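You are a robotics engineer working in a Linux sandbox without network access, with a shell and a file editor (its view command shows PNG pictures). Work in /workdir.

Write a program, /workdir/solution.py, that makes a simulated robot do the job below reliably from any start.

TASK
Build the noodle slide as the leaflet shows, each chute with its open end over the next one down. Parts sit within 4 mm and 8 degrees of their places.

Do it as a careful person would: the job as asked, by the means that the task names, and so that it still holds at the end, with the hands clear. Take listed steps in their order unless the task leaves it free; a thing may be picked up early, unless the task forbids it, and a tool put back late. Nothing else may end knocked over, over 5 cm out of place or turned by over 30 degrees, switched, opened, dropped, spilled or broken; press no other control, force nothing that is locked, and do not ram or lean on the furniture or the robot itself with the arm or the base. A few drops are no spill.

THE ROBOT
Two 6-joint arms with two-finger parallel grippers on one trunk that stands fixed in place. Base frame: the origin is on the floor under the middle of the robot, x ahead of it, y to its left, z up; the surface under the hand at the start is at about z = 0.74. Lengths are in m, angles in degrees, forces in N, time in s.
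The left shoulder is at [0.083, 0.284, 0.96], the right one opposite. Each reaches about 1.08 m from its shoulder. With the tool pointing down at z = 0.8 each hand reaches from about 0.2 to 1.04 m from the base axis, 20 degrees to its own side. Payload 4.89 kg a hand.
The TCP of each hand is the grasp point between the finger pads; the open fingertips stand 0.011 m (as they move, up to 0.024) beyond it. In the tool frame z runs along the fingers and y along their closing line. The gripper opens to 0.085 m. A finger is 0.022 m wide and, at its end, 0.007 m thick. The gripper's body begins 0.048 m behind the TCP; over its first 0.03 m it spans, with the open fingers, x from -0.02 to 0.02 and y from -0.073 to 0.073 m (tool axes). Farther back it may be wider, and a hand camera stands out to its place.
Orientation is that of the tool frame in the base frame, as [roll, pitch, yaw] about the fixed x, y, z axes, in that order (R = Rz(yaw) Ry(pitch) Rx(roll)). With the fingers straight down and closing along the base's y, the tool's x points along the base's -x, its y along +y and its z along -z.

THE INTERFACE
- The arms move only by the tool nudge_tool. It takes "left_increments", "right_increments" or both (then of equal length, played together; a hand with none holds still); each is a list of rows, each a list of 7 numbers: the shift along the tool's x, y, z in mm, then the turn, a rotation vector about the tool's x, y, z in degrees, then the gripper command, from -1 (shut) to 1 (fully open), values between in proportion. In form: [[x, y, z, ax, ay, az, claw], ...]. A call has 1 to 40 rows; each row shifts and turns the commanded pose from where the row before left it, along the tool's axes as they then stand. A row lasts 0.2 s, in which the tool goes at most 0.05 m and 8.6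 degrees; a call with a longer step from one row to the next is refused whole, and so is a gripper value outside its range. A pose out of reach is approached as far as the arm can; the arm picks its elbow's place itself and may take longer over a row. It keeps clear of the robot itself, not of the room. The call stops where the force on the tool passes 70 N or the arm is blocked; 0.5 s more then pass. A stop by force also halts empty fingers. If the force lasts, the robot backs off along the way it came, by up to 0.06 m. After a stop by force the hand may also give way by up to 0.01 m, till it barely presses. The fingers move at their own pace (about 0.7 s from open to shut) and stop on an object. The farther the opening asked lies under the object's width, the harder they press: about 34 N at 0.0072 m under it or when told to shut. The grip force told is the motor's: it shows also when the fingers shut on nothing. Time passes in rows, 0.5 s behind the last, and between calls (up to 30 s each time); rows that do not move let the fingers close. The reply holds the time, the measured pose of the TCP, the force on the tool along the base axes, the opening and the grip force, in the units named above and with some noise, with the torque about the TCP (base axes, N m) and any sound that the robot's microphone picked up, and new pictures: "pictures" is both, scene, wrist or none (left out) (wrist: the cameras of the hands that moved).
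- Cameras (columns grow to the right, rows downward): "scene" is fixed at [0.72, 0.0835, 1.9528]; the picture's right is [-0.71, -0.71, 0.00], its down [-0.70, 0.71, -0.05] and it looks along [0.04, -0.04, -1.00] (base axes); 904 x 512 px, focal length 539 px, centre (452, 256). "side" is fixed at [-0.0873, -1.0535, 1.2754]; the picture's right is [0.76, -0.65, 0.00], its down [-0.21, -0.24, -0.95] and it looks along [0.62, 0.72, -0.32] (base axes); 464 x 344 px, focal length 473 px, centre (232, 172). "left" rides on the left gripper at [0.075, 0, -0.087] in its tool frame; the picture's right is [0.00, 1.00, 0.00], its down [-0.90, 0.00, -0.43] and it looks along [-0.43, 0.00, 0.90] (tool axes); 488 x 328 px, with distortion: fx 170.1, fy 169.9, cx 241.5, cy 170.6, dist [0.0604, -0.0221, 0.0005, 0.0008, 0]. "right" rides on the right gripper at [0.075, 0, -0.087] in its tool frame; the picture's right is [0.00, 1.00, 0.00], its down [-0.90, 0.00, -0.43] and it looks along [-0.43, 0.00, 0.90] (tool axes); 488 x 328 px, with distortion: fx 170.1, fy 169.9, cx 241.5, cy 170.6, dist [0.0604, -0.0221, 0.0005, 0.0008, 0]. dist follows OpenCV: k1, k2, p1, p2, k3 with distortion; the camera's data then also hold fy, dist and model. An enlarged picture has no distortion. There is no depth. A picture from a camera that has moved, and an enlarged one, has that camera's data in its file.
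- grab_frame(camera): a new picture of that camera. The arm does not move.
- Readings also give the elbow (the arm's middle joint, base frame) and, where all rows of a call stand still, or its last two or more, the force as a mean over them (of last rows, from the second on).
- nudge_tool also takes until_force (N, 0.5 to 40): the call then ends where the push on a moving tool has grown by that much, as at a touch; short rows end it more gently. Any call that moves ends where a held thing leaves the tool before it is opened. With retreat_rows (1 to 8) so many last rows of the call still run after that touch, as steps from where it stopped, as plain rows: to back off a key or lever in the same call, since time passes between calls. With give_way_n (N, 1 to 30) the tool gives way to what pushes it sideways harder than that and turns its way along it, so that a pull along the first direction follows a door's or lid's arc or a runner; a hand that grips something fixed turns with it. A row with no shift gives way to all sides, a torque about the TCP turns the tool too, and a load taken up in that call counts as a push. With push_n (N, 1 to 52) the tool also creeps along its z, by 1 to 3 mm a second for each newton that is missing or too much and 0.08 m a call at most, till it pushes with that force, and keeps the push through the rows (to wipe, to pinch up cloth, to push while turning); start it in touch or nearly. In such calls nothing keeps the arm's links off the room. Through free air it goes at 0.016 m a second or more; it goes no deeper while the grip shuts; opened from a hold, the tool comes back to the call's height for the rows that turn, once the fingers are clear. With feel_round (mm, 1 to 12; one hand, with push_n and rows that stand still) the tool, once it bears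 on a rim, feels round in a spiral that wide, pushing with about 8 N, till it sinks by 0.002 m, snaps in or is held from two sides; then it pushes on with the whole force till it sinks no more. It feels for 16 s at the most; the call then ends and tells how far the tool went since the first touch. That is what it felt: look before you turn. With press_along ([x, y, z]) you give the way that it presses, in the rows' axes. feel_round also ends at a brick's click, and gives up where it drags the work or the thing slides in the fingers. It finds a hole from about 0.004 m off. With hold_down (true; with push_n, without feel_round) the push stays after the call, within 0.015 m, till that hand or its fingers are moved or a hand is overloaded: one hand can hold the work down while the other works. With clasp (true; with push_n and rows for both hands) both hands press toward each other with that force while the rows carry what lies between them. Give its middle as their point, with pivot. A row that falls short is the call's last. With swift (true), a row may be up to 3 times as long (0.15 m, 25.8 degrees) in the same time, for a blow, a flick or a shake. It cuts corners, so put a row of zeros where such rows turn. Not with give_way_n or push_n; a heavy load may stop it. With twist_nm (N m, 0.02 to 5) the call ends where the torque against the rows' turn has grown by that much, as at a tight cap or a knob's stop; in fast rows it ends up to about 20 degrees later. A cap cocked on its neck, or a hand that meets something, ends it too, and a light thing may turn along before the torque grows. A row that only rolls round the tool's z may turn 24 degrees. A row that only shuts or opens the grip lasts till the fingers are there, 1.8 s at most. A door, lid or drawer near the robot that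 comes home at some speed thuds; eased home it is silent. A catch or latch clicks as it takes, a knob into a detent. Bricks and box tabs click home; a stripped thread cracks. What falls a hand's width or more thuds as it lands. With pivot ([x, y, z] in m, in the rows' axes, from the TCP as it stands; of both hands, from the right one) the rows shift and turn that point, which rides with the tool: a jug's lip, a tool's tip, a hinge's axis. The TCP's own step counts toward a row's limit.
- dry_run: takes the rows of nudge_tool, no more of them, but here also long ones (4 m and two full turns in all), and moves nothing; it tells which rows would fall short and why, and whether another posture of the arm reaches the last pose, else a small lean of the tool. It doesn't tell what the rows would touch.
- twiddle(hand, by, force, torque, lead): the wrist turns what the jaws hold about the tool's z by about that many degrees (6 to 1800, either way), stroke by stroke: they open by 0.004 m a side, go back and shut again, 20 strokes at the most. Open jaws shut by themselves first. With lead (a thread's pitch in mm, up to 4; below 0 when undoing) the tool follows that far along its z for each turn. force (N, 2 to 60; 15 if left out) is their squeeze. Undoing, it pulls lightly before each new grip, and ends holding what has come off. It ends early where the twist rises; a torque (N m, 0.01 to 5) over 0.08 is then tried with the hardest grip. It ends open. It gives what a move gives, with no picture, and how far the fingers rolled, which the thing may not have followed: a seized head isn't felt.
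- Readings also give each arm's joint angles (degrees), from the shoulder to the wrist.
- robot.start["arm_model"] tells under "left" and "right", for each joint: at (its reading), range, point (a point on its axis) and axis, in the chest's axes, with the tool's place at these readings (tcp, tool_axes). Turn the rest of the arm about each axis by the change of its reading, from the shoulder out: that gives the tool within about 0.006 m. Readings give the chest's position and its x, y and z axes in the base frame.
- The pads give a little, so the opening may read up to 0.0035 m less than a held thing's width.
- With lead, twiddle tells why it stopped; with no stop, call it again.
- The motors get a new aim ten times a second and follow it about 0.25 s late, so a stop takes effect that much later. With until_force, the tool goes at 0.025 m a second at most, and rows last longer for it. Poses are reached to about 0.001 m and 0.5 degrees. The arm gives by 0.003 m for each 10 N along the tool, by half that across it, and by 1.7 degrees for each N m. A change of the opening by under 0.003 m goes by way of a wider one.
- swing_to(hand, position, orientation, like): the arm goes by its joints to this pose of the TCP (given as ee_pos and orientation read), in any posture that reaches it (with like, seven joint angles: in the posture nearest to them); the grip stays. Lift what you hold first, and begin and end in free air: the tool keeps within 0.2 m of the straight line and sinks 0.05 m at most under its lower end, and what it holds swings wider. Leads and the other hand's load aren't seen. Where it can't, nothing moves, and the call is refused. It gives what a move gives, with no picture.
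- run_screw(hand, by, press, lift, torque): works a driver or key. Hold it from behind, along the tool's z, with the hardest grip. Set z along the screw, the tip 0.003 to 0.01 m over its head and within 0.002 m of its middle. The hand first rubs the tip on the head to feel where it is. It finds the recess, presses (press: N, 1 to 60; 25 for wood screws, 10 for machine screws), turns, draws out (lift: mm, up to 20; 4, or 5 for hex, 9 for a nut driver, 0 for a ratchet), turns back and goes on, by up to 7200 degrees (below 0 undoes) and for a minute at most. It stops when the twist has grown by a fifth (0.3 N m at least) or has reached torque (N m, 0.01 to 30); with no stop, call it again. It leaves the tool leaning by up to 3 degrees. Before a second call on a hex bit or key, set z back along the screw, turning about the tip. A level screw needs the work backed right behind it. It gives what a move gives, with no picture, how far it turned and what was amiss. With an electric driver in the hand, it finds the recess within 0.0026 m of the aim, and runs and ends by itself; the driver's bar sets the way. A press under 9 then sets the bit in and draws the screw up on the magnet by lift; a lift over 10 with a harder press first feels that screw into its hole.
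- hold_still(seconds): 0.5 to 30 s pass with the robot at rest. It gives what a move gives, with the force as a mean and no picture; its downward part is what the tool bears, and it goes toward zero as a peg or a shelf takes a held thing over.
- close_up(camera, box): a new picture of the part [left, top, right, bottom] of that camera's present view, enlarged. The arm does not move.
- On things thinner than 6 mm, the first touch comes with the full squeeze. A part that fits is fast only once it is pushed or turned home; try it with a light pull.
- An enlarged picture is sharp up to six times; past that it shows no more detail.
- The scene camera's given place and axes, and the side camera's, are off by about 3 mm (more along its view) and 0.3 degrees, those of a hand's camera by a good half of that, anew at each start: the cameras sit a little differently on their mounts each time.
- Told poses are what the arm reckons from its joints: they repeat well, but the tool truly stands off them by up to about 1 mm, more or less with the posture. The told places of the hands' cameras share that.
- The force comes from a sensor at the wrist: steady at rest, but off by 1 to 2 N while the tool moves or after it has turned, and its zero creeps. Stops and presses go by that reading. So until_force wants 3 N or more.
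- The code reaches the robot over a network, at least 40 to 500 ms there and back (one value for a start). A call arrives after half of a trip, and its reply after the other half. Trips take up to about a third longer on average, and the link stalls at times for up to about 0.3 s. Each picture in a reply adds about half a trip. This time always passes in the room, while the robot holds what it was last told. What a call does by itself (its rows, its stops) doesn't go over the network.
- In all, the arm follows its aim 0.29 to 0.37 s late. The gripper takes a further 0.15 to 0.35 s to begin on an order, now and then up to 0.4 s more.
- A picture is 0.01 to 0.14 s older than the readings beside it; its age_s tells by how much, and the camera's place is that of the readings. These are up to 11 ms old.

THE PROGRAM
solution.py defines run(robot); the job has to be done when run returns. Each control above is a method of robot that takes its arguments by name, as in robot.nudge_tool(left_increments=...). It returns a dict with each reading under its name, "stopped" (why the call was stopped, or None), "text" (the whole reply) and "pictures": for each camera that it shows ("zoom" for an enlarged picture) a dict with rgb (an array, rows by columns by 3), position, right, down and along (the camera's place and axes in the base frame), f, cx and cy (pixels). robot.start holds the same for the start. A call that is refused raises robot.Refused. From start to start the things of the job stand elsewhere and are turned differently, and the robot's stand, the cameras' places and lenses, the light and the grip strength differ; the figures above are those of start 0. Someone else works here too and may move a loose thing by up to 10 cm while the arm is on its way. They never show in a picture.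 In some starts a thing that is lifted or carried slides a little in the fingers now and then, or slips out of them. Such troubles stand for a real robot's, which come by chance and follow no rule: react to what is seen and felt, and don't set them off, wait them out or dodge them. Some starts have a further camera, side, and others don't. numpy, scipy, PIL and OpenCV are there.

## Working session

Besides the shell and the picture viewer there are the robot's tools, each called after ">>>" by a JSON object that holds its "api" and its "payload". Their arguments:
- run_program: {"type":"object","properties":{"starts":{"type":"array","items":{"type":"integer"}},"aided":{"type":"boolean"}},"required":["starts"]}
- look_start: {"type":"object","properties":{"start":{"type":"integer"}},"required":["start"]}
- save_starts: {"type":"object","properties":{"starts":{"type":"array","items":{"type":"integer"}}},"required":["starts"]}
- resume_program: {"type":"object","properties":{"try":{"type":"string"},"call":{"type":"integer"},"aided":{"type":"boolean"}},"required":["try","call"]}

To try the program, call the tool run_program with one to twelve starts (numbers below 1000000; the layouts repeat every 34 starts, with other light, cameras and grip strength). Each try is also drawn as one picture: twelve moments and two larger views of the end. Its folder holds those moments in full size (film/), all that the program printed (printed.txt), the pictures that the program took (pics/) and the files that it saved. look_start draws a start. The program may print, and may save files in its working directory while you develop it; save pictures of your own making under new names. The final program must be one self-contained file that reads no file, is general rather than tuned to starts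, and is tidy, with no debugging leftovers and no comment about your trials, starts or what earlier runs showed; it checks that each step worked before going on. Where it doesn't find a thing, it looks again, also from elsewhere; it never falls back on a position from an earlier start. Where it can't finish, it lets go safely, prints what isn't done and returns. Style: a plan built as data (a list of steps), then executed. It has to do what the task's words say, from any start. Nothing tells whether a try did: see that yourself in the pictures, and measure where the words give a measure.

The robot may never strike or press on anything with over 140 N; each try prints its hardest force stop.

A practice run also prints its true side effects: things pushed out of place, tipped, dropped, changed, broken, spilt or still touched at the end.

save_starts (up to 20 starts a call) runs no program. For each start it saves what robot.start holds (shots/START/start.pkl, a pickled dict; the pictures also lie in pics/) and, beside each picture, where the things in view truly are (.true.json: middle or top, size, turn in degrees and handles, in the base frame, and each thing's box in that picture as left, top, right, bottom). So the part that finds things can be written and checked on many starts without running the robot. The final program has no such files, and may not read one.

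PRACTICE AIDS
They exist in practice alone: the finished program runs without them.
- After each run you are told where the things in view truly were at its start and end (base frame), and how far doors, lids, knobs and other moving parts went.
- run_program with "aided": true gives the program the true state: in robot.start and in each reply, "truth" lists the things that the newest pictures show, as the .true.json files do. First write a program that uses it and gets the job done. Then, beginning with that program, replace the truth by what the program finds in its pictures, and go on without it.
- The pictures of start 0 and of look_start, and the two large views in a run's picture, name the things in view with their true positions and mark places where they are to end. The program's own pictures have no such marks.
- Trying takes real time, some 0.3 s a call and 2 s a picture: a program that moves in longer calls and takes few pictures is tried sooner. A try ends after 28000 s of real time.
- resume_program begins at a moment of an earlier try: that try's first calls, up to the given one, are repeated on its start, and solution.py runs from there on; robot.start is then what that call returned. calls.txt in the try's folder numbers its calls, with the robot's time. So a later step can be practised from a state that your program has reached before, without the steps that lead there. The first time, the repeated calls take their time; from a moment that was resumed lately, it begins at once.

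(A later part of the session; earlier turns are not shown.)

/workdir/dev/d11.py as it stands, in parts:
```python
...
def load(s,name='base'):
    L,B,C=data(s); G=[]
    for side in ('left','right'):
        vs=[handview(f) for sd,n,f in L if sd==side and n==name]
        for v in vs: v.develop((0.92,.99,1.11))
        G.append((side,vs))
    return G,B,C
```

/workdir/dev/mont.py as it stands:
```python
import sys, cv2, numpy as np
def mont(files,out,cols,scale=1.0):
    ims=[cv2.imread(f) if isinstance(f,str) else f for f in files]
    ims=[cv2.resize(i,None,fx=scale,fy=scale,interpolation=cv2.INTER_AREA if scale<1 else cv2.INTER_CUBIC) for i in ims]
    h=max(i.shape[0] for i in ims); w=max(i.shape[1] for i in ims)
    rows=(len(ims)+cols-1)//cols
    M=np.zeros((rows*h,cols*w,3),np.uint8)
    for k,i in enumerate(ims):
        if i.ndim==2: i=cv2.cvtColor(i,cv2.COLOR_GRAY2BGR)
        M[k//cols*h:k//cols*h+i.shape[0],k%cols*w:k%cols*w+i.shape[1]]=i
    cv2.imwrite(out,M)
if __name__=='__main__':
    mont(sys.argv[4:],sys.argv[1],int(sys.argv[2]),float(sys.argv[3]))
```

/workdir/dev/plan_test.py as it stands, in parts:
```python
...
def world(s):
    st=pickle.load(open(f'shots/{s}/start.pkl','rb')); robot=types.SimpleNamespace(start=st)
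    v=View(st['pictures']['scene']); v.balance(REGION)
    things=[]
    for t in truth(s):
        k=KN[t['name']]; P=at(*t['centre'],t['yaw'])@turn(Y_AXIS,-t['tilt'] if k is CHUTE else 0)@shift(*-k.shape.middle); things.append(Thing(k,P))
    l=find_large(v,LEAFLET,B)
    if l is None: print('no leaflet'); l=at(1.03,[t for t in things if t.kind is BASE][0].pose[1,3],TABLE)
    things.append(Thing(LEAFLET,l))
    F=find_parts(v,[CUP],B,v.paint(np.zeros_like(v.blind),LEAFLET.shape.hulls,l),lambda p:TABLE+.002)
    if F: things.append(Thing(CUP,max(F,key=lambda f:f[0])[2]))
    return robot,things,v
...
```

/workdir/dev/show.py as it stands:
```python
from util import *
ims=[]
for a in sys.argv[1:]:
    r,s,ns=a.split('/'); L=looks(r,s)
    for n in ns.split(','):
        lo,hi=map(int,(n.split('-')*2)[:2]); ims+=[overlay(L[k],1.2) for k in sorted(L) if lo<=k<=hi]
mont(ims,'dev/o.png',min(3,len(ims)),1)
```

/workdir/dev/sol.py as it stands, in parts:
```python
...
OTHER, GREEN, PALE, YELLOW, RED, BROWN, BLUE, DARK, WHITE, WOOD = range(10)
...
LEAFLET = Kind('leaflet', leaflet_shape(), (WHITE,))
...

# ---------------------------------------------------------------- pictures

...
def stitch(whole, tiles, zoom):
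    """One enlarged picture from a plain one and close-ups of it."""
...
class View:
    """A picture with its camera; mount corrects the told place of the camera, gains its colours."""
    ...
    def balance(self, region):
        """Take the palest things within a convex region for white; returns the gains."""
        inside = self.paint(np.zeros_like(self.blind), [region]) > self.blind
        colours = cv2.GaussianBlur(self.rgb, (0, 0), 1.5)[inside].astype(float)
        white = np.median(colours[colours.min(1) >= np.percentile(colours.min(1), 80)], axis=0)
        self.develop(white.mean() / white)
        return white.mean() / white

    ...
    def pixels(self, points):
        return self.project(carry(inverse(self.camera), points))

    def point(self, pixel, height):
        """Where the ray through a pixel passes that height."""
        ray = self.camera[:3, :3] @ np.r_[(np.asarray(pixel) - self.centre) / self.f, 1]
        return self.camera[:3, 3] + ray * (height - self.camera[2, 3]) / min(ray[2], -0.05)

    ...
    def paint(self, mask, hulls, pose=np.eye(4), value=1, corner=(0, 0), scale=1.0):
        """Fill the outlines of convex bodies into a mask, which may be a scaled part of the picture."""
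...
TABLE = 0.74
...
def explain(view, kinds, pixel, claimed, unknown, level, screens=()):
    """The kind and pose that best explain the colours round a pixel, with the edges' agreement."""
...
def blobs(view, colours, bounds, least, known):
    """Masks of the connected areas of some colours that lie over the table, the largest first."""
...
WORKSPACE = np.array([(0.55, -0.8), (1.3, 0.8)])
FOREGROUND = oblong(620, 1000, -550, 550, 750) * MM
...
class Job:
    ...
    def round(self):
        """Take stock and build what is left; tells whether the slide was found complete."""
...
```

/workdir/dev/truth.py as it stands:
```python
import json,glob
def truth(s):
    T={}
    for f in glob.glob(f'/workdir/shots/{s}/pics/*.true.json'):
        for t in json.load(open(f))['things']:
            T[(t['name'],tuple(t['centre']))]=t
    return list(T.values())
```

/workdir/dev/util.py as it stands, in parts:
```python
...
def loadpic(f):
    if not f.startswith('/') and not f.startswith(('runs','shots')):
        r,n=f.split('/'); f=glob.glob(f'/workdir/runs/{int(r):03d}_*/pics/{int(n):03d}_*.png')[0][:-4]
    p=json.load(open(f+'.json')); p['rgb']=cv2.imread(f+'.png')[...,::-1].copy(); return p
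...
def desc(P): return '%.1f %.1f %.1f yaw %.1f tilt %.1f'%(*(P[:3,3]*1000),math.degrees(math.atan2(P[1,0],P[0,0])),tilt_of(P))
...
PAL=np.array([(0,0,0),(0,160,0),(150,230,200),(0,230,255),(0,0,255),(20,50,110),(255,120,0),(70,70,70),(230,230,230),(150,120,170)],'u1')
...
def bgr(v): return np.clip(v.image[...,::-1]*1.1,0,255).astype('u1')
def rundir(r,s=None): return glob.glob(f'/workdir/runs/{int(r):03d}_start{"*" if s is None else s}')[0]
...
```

View /workdir/dev/o.png

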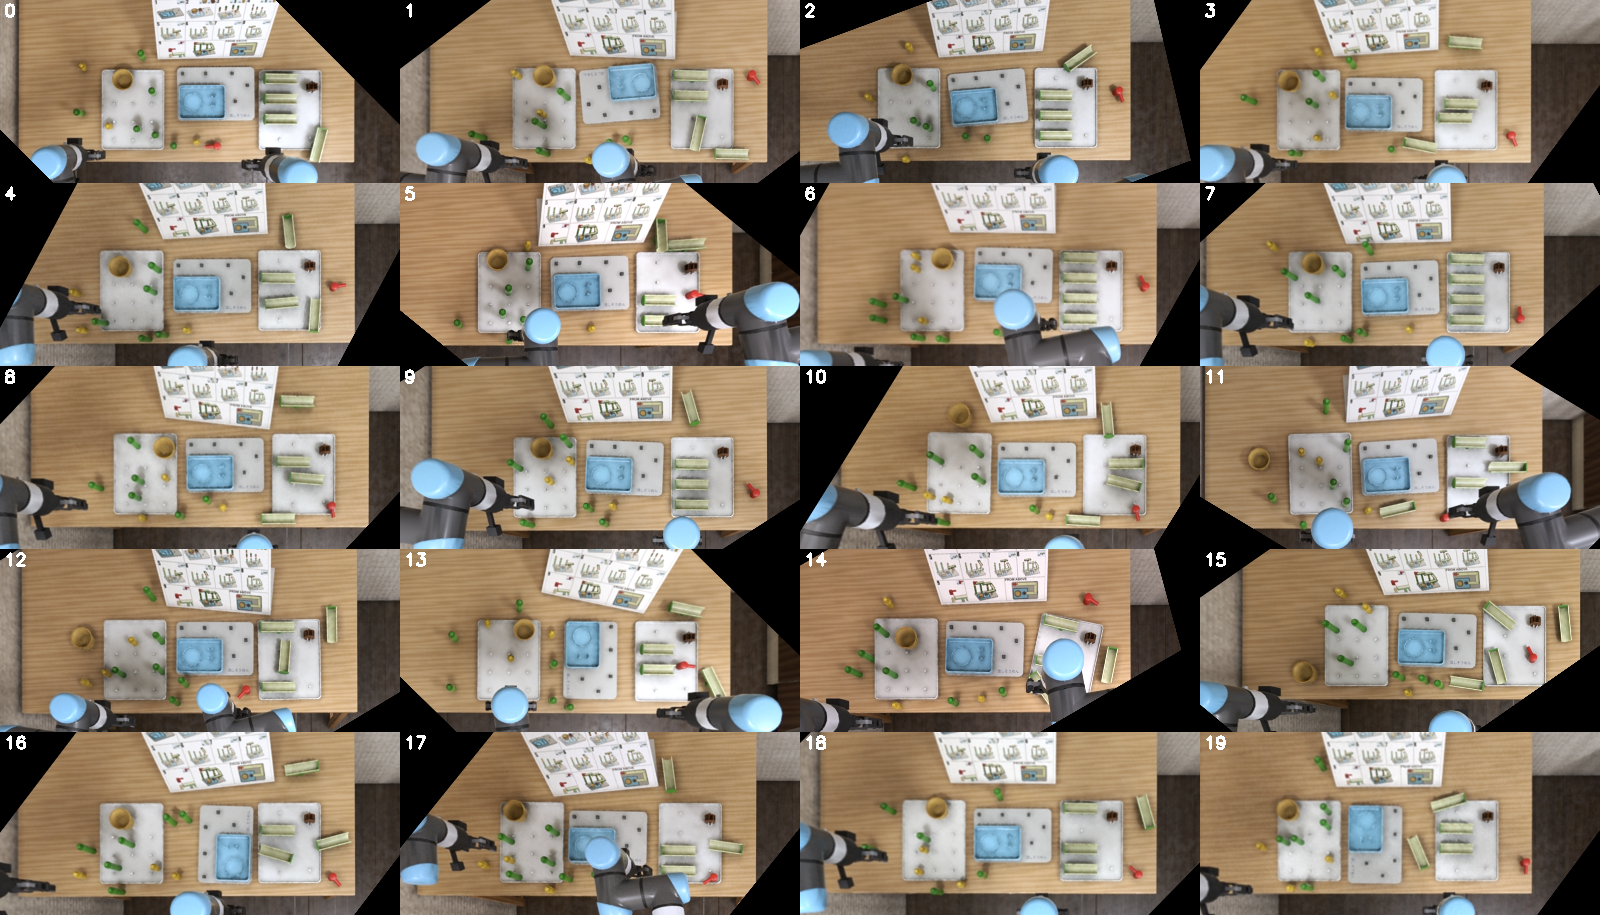

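```bash
cd /workdir && python3 dev/show.py 13/9/88-93 13/3/311-316; grep -n "between the fingers" -B3 -A7 runs/013_start9/log.txt runs/013_start3/log.txt -h| cut -c1-220; grep -h -A5 "choose.*chute.*w40 c[1-9]" runs/01[23]*/log.txt | grep -E "choose|hold" | cut -c1-200 | head -40
```

```text
18-  86   140   choose 0.0s ('left', 'cup', '(917.7 221.0 742.3 y4.6 t0.1)', 'w6 c0.0 slant 8', False)
19-  89   153   inspect 1 [0.71, 0.72] (918.6 220.4 744.1 y0.7 t0.1) 
20-  89   153   choose 0.0s ('left', 'cup', '(918.6 220.4 744.1 y0.7 t0.1)', 'w6 c0.0 slant 8', False)
21:  93   160 SETBACK the cup is not between the fingers [] (918.6 220.4 744.1 y0.7 t0.1)
22- 109   188 audit [0.65, 0.04] 1
23- 109   188 survey 3s base (850.2 -97.9 740.1 y-92.4 t0.0) leaflet (1036.0 -78.2 745.1 y0.6 t1.3) missing [] built 1 odd []
24- 109   188   choose 0.0s ('left', 'cup', '(902.3 281.8 742.7 y3.9 t0.1)', 'w6 c0.0 slant 8', False)
25- 112   203   inspect 1 [0.71, 0.71] (903.4 281.0 744.1 y5.2 t0.1) 
26- 112   203   choose 0.0s ('left', 'cup', '(903.4 281.0 744.1 y5.2 t0.1)', 'w6 c0.0 slant 8', False)
27- 119   215   took w4.8 [0.3 0.0 0.8 | 0.3 0.3 -0.2]
28- 121   220   seat [0.75, 0.75] base (852.8 -97.8 740.4 y-92.1 t0.0) [-89.9 -34.8 15.7 | 0.0 0.0 0.0]
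--
97- 310   722   choose 0.0s ('left', 'short post', '(1038.8 325.7 741.9 y-2.9 t0.0)', 'w26 c0.4 slant 30', False)
98- 312   728   inspect 1 [0.69, 0.68] (1040.2 325.5 740.4 y-6.7 t0.0) ERR [-0.8 -0.5  0.4] y0.3 t0.0/0
99- 312   728   choose 0.0s ('left', 'short post', '(1040.2 325.5 740.4 y-6.7 t0.0)', 'w26 c0.4 slant 30', False)
100: 316   736 SETBACK the short post is not between the fingers [] (1040.2 325.6 740.4 y-6.9 t0.1)
101- 330   773 audit [0.68, 0.57, 0.61, 0.71, 0.7, 0.65, 0.63, 0.05] 10
102- 330   773 survey 2s base (834.7 68.3 739.9 y-90.3 t0.0) leaflet (1041.5 60.0 745.4 y3.7 t1.2) missing [] built 10 odd [('chute', '(774.3 -205.3 746.8 y93.5 t22.8)')]
103- 330   773   choose 0.0s ('left', 'short post', '(1032.7 389.1 742.0 y-4.7 t0.0)', 'w26 c0.4 slant 30', False)
104- 332   781   inspect 1 [0.68, 0.68] (1034.3 388.7 740.5 y-8.2 t0.0) ERR [-0.7 -1.3  0.5] y-0.2 t0.0/0
105- 332   781   choose 0.0s ('left', 'short post', '(1034.3 388.7 740.5 y-8.2 t0.0)', 'w26 c0.4 slant 30', False)
106- 339   797   took w25.9 [0.7 0.0 0.1 | 0.1 -0.0 0.0]
107- 342   804   seat [0.71, 0.72, 0.73] base (835.4 69.2 739.9 y-90.5 t0.0) [64.7 80.3 86.0 | -0.0 0.0 -0.1]
 343   632   choose 0.0s ('right', 'chute', '(853.4 -317.3 753.9 y-90.0 t0.2)', 'w40 c1.6 slant 21', False)
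 345   636   choose 0.0s ('right', 'chute', '(853.7 -322.0 745.5 y-89.9 t0.3)', 'w40 c0.4 slant 31', False)
 356   653   hold [0.52, 0.59] False w40.0 [2.5 -0.6 -0.6 | -2.1 -0.7 0.6] loose [2.5 -0.6 -0.6 | -2.1 -0.7 0.6] ERR [-1.1 -4.4  0.5] y0.2 t2.6/1
 365   669   choose 0.0s ('right', 'chute', '(775.2 -317.4 753.9 y-90.0 t0.2)', 'w40 c1.6 slant 33', False)
 367   673   choose 0.0s ('right', 'chute', '(774.9 -323.2 745.4 y-90.0 t0.5)', 'w40 c1.6 slant 34', False)
 382   738   choose 0.0s ('right', 'chute', '(851.8 -270.0 754.0 y-90.0 t0.3)', 'w40 c1.6 slant 33', False)
 384   742   choose 0.0s ('right', 'chute', '(854.8 -272.5 745.7 y-89.9 t0.4)', 'w40 c1.6 slant 33', False)
 406   777   choose 0.0s None
 406   777   choose 0.2s None
 355   637   choose 0.0s ('right', 'chute', '(854.8 -320.9 741.8 y-90.1 t0.1)', 'w40 c1.6 slant 21', False)
 357   641   choose 0.0s ('right', 'chute', '(854.1 -320.8 744.7 y-90.0 t0.0)', 'w40 c1.6 slant 21', False)
 368   659   hold [0.66, 0.66] False w40.4 [0.5 -0.1 -0.1 | -0.3 0.2 -0.5] loose [0.5 -0.1 -0.1 | -0.5 0.2 -0.5] ERR [-0.9 -0.6 -0.1] y-0.1 t0.3/0
 461   823   choose 0.0s ('right', 'chute', '(731.1 -3.8 745.6 y-89.9 t0.2)', 'w40 c1.6 slant 33', False)
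 463   833   choose 0.0s ('right', 'chute', '(733.1 -4.6 740.8 y-89.5 t0.2)', 'w7 c4.0 slant 25', False)
 474   852   hold [0.35, 0.69] False w3.6 [-1.2 3.4 -8.6 | 8.2 2.5 -0.9] loose [-1.2 3.4 -8.6 | 8.2 2.5 -0.9] ERR [-6.3 -1.4  4.6] y-0.1 t8.3/17
 378   886   choose 0.0s ('right', 'chute', '(831.3 -243.2 742.1 y-90.3 t0.1)', 'w40 c1.4 slant 8', False)
 381   902   choose 0.0s ('right', 'chute', '(830.2 -243.3 744.6 y-90.1 t0.2)', 'w40 c1.0 slant 15', False)
 392   924   hold [0.72, 0.73] False w40.0 [0.0 -0.4 0.8 | 0.0 -0.2 -0.2] loose [-0.0 0.4 1.1 | 3.6 -0.3 -0.9] ERR [-1.1 -0.3 -0. ] y0.0 t0.5/1
 401   778   choose 0.0s ('right', 'chute', '(855.7 -269.5 742.7 y-90.1 t0.1)', 'w40 c1.4 slant 31', False)
 403   782   choose 0.0s ('right', 'chute', '(854.9 -270.4 744.7 y-90.0 t0.2)', 'w40 c1.4 slant 31', False)
 414   800   hold [0.73, 0.73] False w40.1 [-0.0 0.7 1.0 | 0.2 0.6 -0.3] loose [-0.1 0.9 1.0 | 0.9 0.6 -0.6] ERR [-0.  -0.5 -0.1] y0.4 t0.5/0
```

View /workdir/dev/o.png

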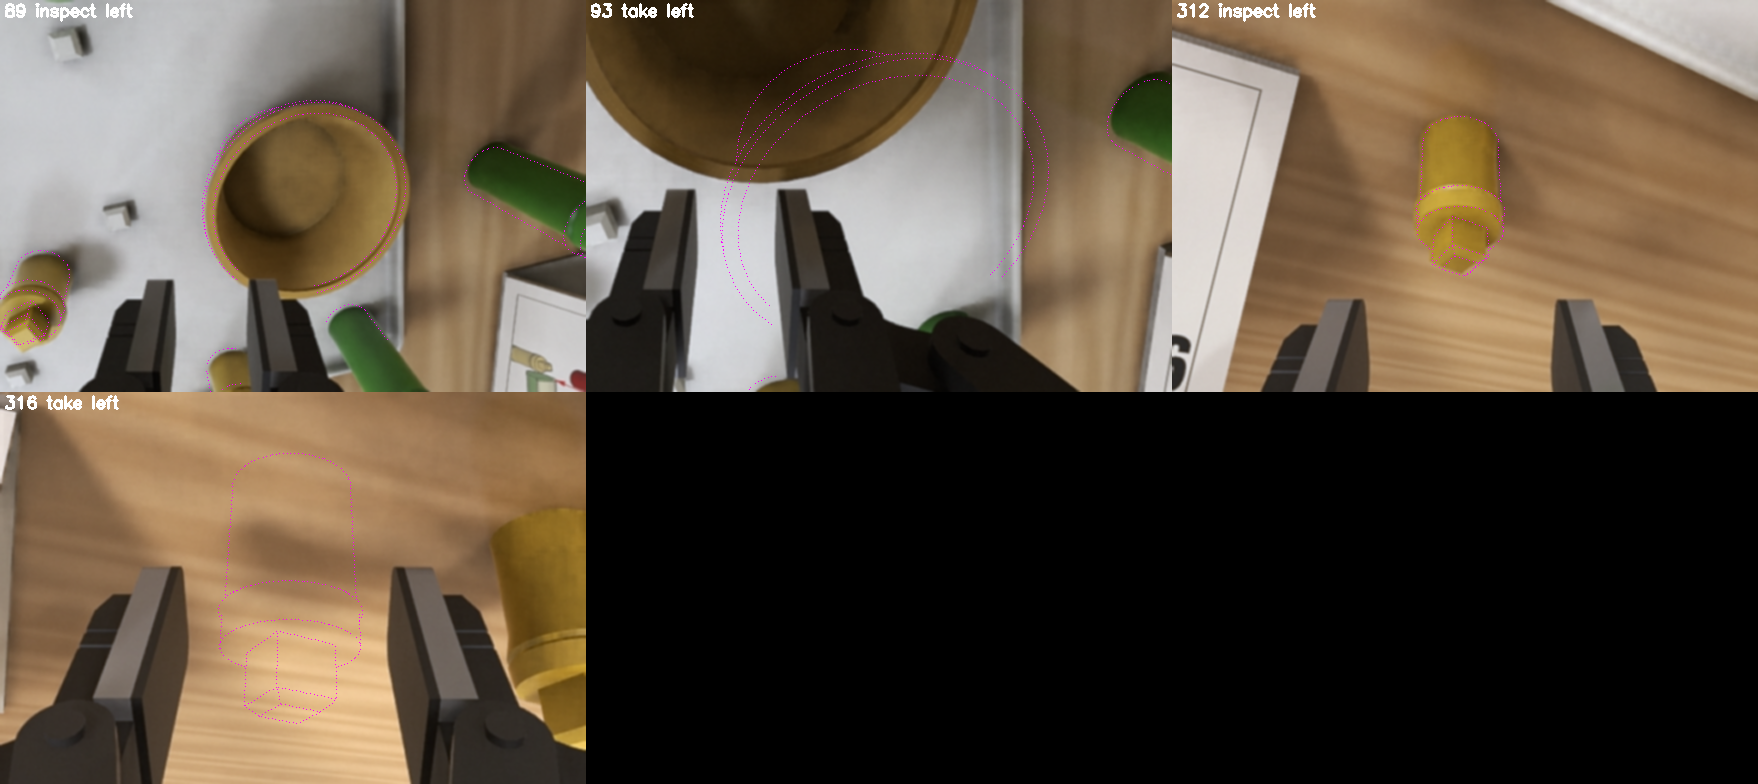

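```bash
cd /workdir && cat >> dev/util.py <<'E'
def mosaics(r,s):
    d=rundir(r,s); fs=sorted(glob.glob(d+'/pics/*.png'),key=lambda f:int(os.path.basename(f).split('_')[0])); out=[]
    for i,f in enumerate(fs):
        if f.endswith('_scene.png') and i>0 and not os.path.basename(f).startswith('000'):
            w=loadpic(f[:-4]); tiles=[]
            for g in fs[i+1:]:
                if not g.endswith('_zoom.png'): break
                p=json.load(open(g[:-4]+'.json'))
                if abs(p['position'][2]-w['position'][2])>1e-3: break
                tiles.append(loadpic(g[:-4]))
            if tiles:
                v=View(stitch(w,tiles,3)); v.balance(FOREGROUND); yield v
E
cat > dev/t.py <<'E'
from util import *
v=next(mosaics(13,15))
for b in itertools.islice(blobs(v,(WHITE,),WORKSPACE,15000,v.blind),4):
    r,c=np.nonzero(b); print(b.sum(),v.point((c.mean(),r.mean()),.76))
    q,k,P=explain(v,[LEAFLET],(c.mean(),r.mean()),b,v.blind,TABLE); print(q,P is not None and desc(P))
mont([cv2.resize(bgr(v),None,fx=.33,fy=.33,interpolation=cv2.INTER_AREA),cv2.resize(PAL[v.labels],None,fx=.33,fy=.33,interpolation=cv2.INTER_NEAREST)],'dev/o.png',2,1)
E
python3 dev/t.py
```

```text
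314270 [0.5807391  0.54524972 0.76      ]
0.07830139621935968 470.4 420.9 739.9 yaw 0.1 tilt 0.1
208078 [ 0.84654641 -0.46688784  0.76      ]
0.06581206056014416 666.2 -524.3 737.2 yaw -14.0 tilt 1.2
163154 [0.84902675 0.16374473 0.76      ]
0.12366580168147584 808.2 206.9 740.3 yaw -41.6 tilt 0.3
101498 [ 0.89256471 -0.19746556  0.76      ]
0 False
```

View /workdir/dev/o.png

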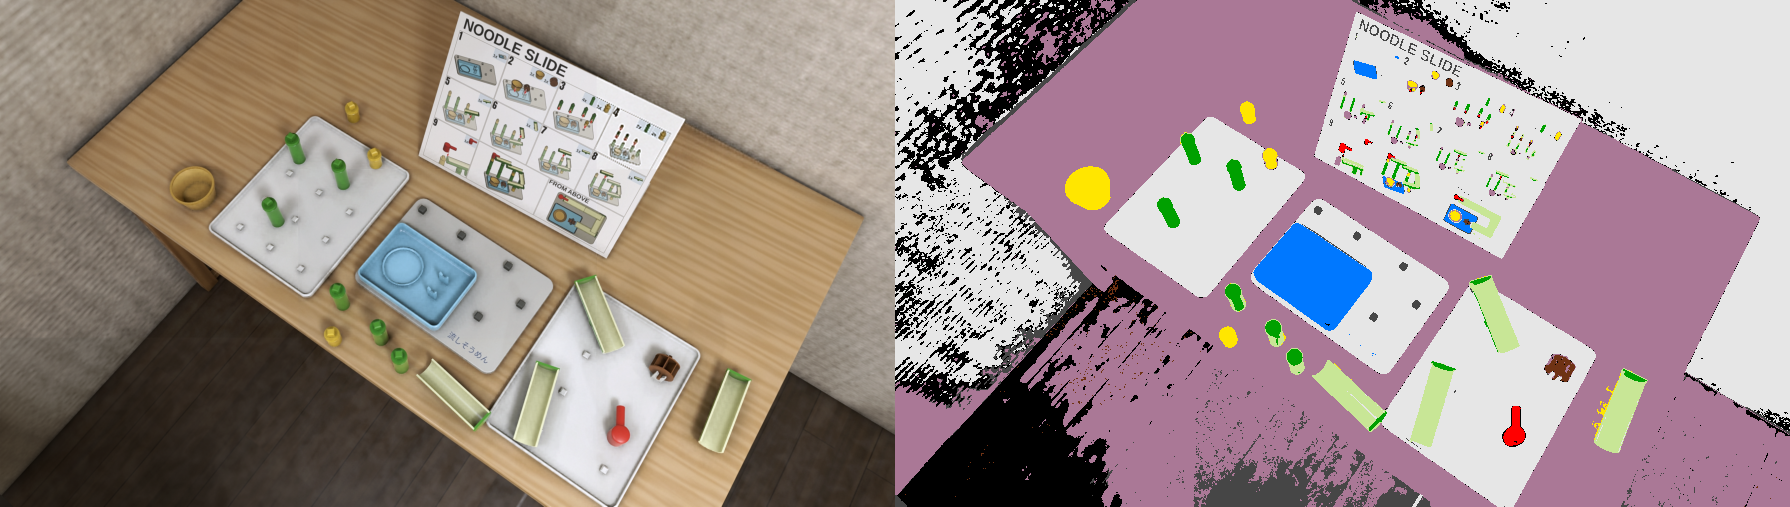

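```bash
cd /workdir && cat > dev/t.py <<'E'
from util import *
def find_table(view):
    hsv = cv2.cvtColor(cv2.blur(view.image, (5, 5)), cv2.COLOR_RGB2HSV)
    middle = view.paint(np.zeros_like(view.blind), [FOREGROUND]) > 0
    hue, saturation, value = np.median(hsv[middle & (view.labels == WOOD)], axis=0).tolist()
    mask = cv2.inRange(hsv, (hue - 8, saturation * 0.65, value * 0.6), (hue + 8, saturation * 1.5, value * 1.5))
    return mask,(hue,saturation,value)
ims=[]
for s in range(20):
    st=pickle.load(open(f'shots/{s}/start.pkl','rb'))
    v=View(st['pictures']['scene']); v.balance(FOREGROUND)
    m,c=find_table(v); print(s,np.round(c,2),end='; ')
    X,Y=np.meshgrid(np.arange(1.5,.45,-.005),np.arange(1,-1,-.005),indexing='ij')
    im=bgr(v); im[m>0]=(im[m>0]*.3+(255*.7,0,255*.7)).astype('u1')
    im=cv2.remap(im,v.pixels(np.stack([X,Y,0*X+.74],-1)).astype('f4'),None,cv2.INTER_LINEAR)
    cv2.putText(im,str(s),(4,16),0,.55,(255,255,255),2); ims.append(im)
mont(ims,'dev/o.png',4,1)
E
python3 dev/t.py
```

```text
0 [ 32.87   0.37 159.35]; 1 [ 32.87   0.39 150.53]; 2 [ 32.74   0.37 152.2 ]; 3 [ 33.84   0.38 163.85]; 4 [ 32.91   0.36 154.98]; 5 [ 30.36   0.4  161.39]; 6 [ 31.92   0.38 154.53]; 7 [ 33.41   0.37 158.54]; 8 [ 33.61   0.4  152.41]; 9 [ 33.38   0.38 152.29]; 10 [ 33.38   0.4  159.18]; 11 [ 31.94   0.37 145.37]; 12 [ 31.68   0.41 141.74]; 13 [ 33.06   0.38 157.62]; 14 [ 29.37   0.41 161.17]; 15 [ 32.06   0.42 128.57]; 16 [ 33.61   0.4  156.11]; 17 [ 32.58   0.42 140.14]; 18 [ 33.6    0.38 155.83]; 19 [ 33.13   0.37 165.05]; 
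```

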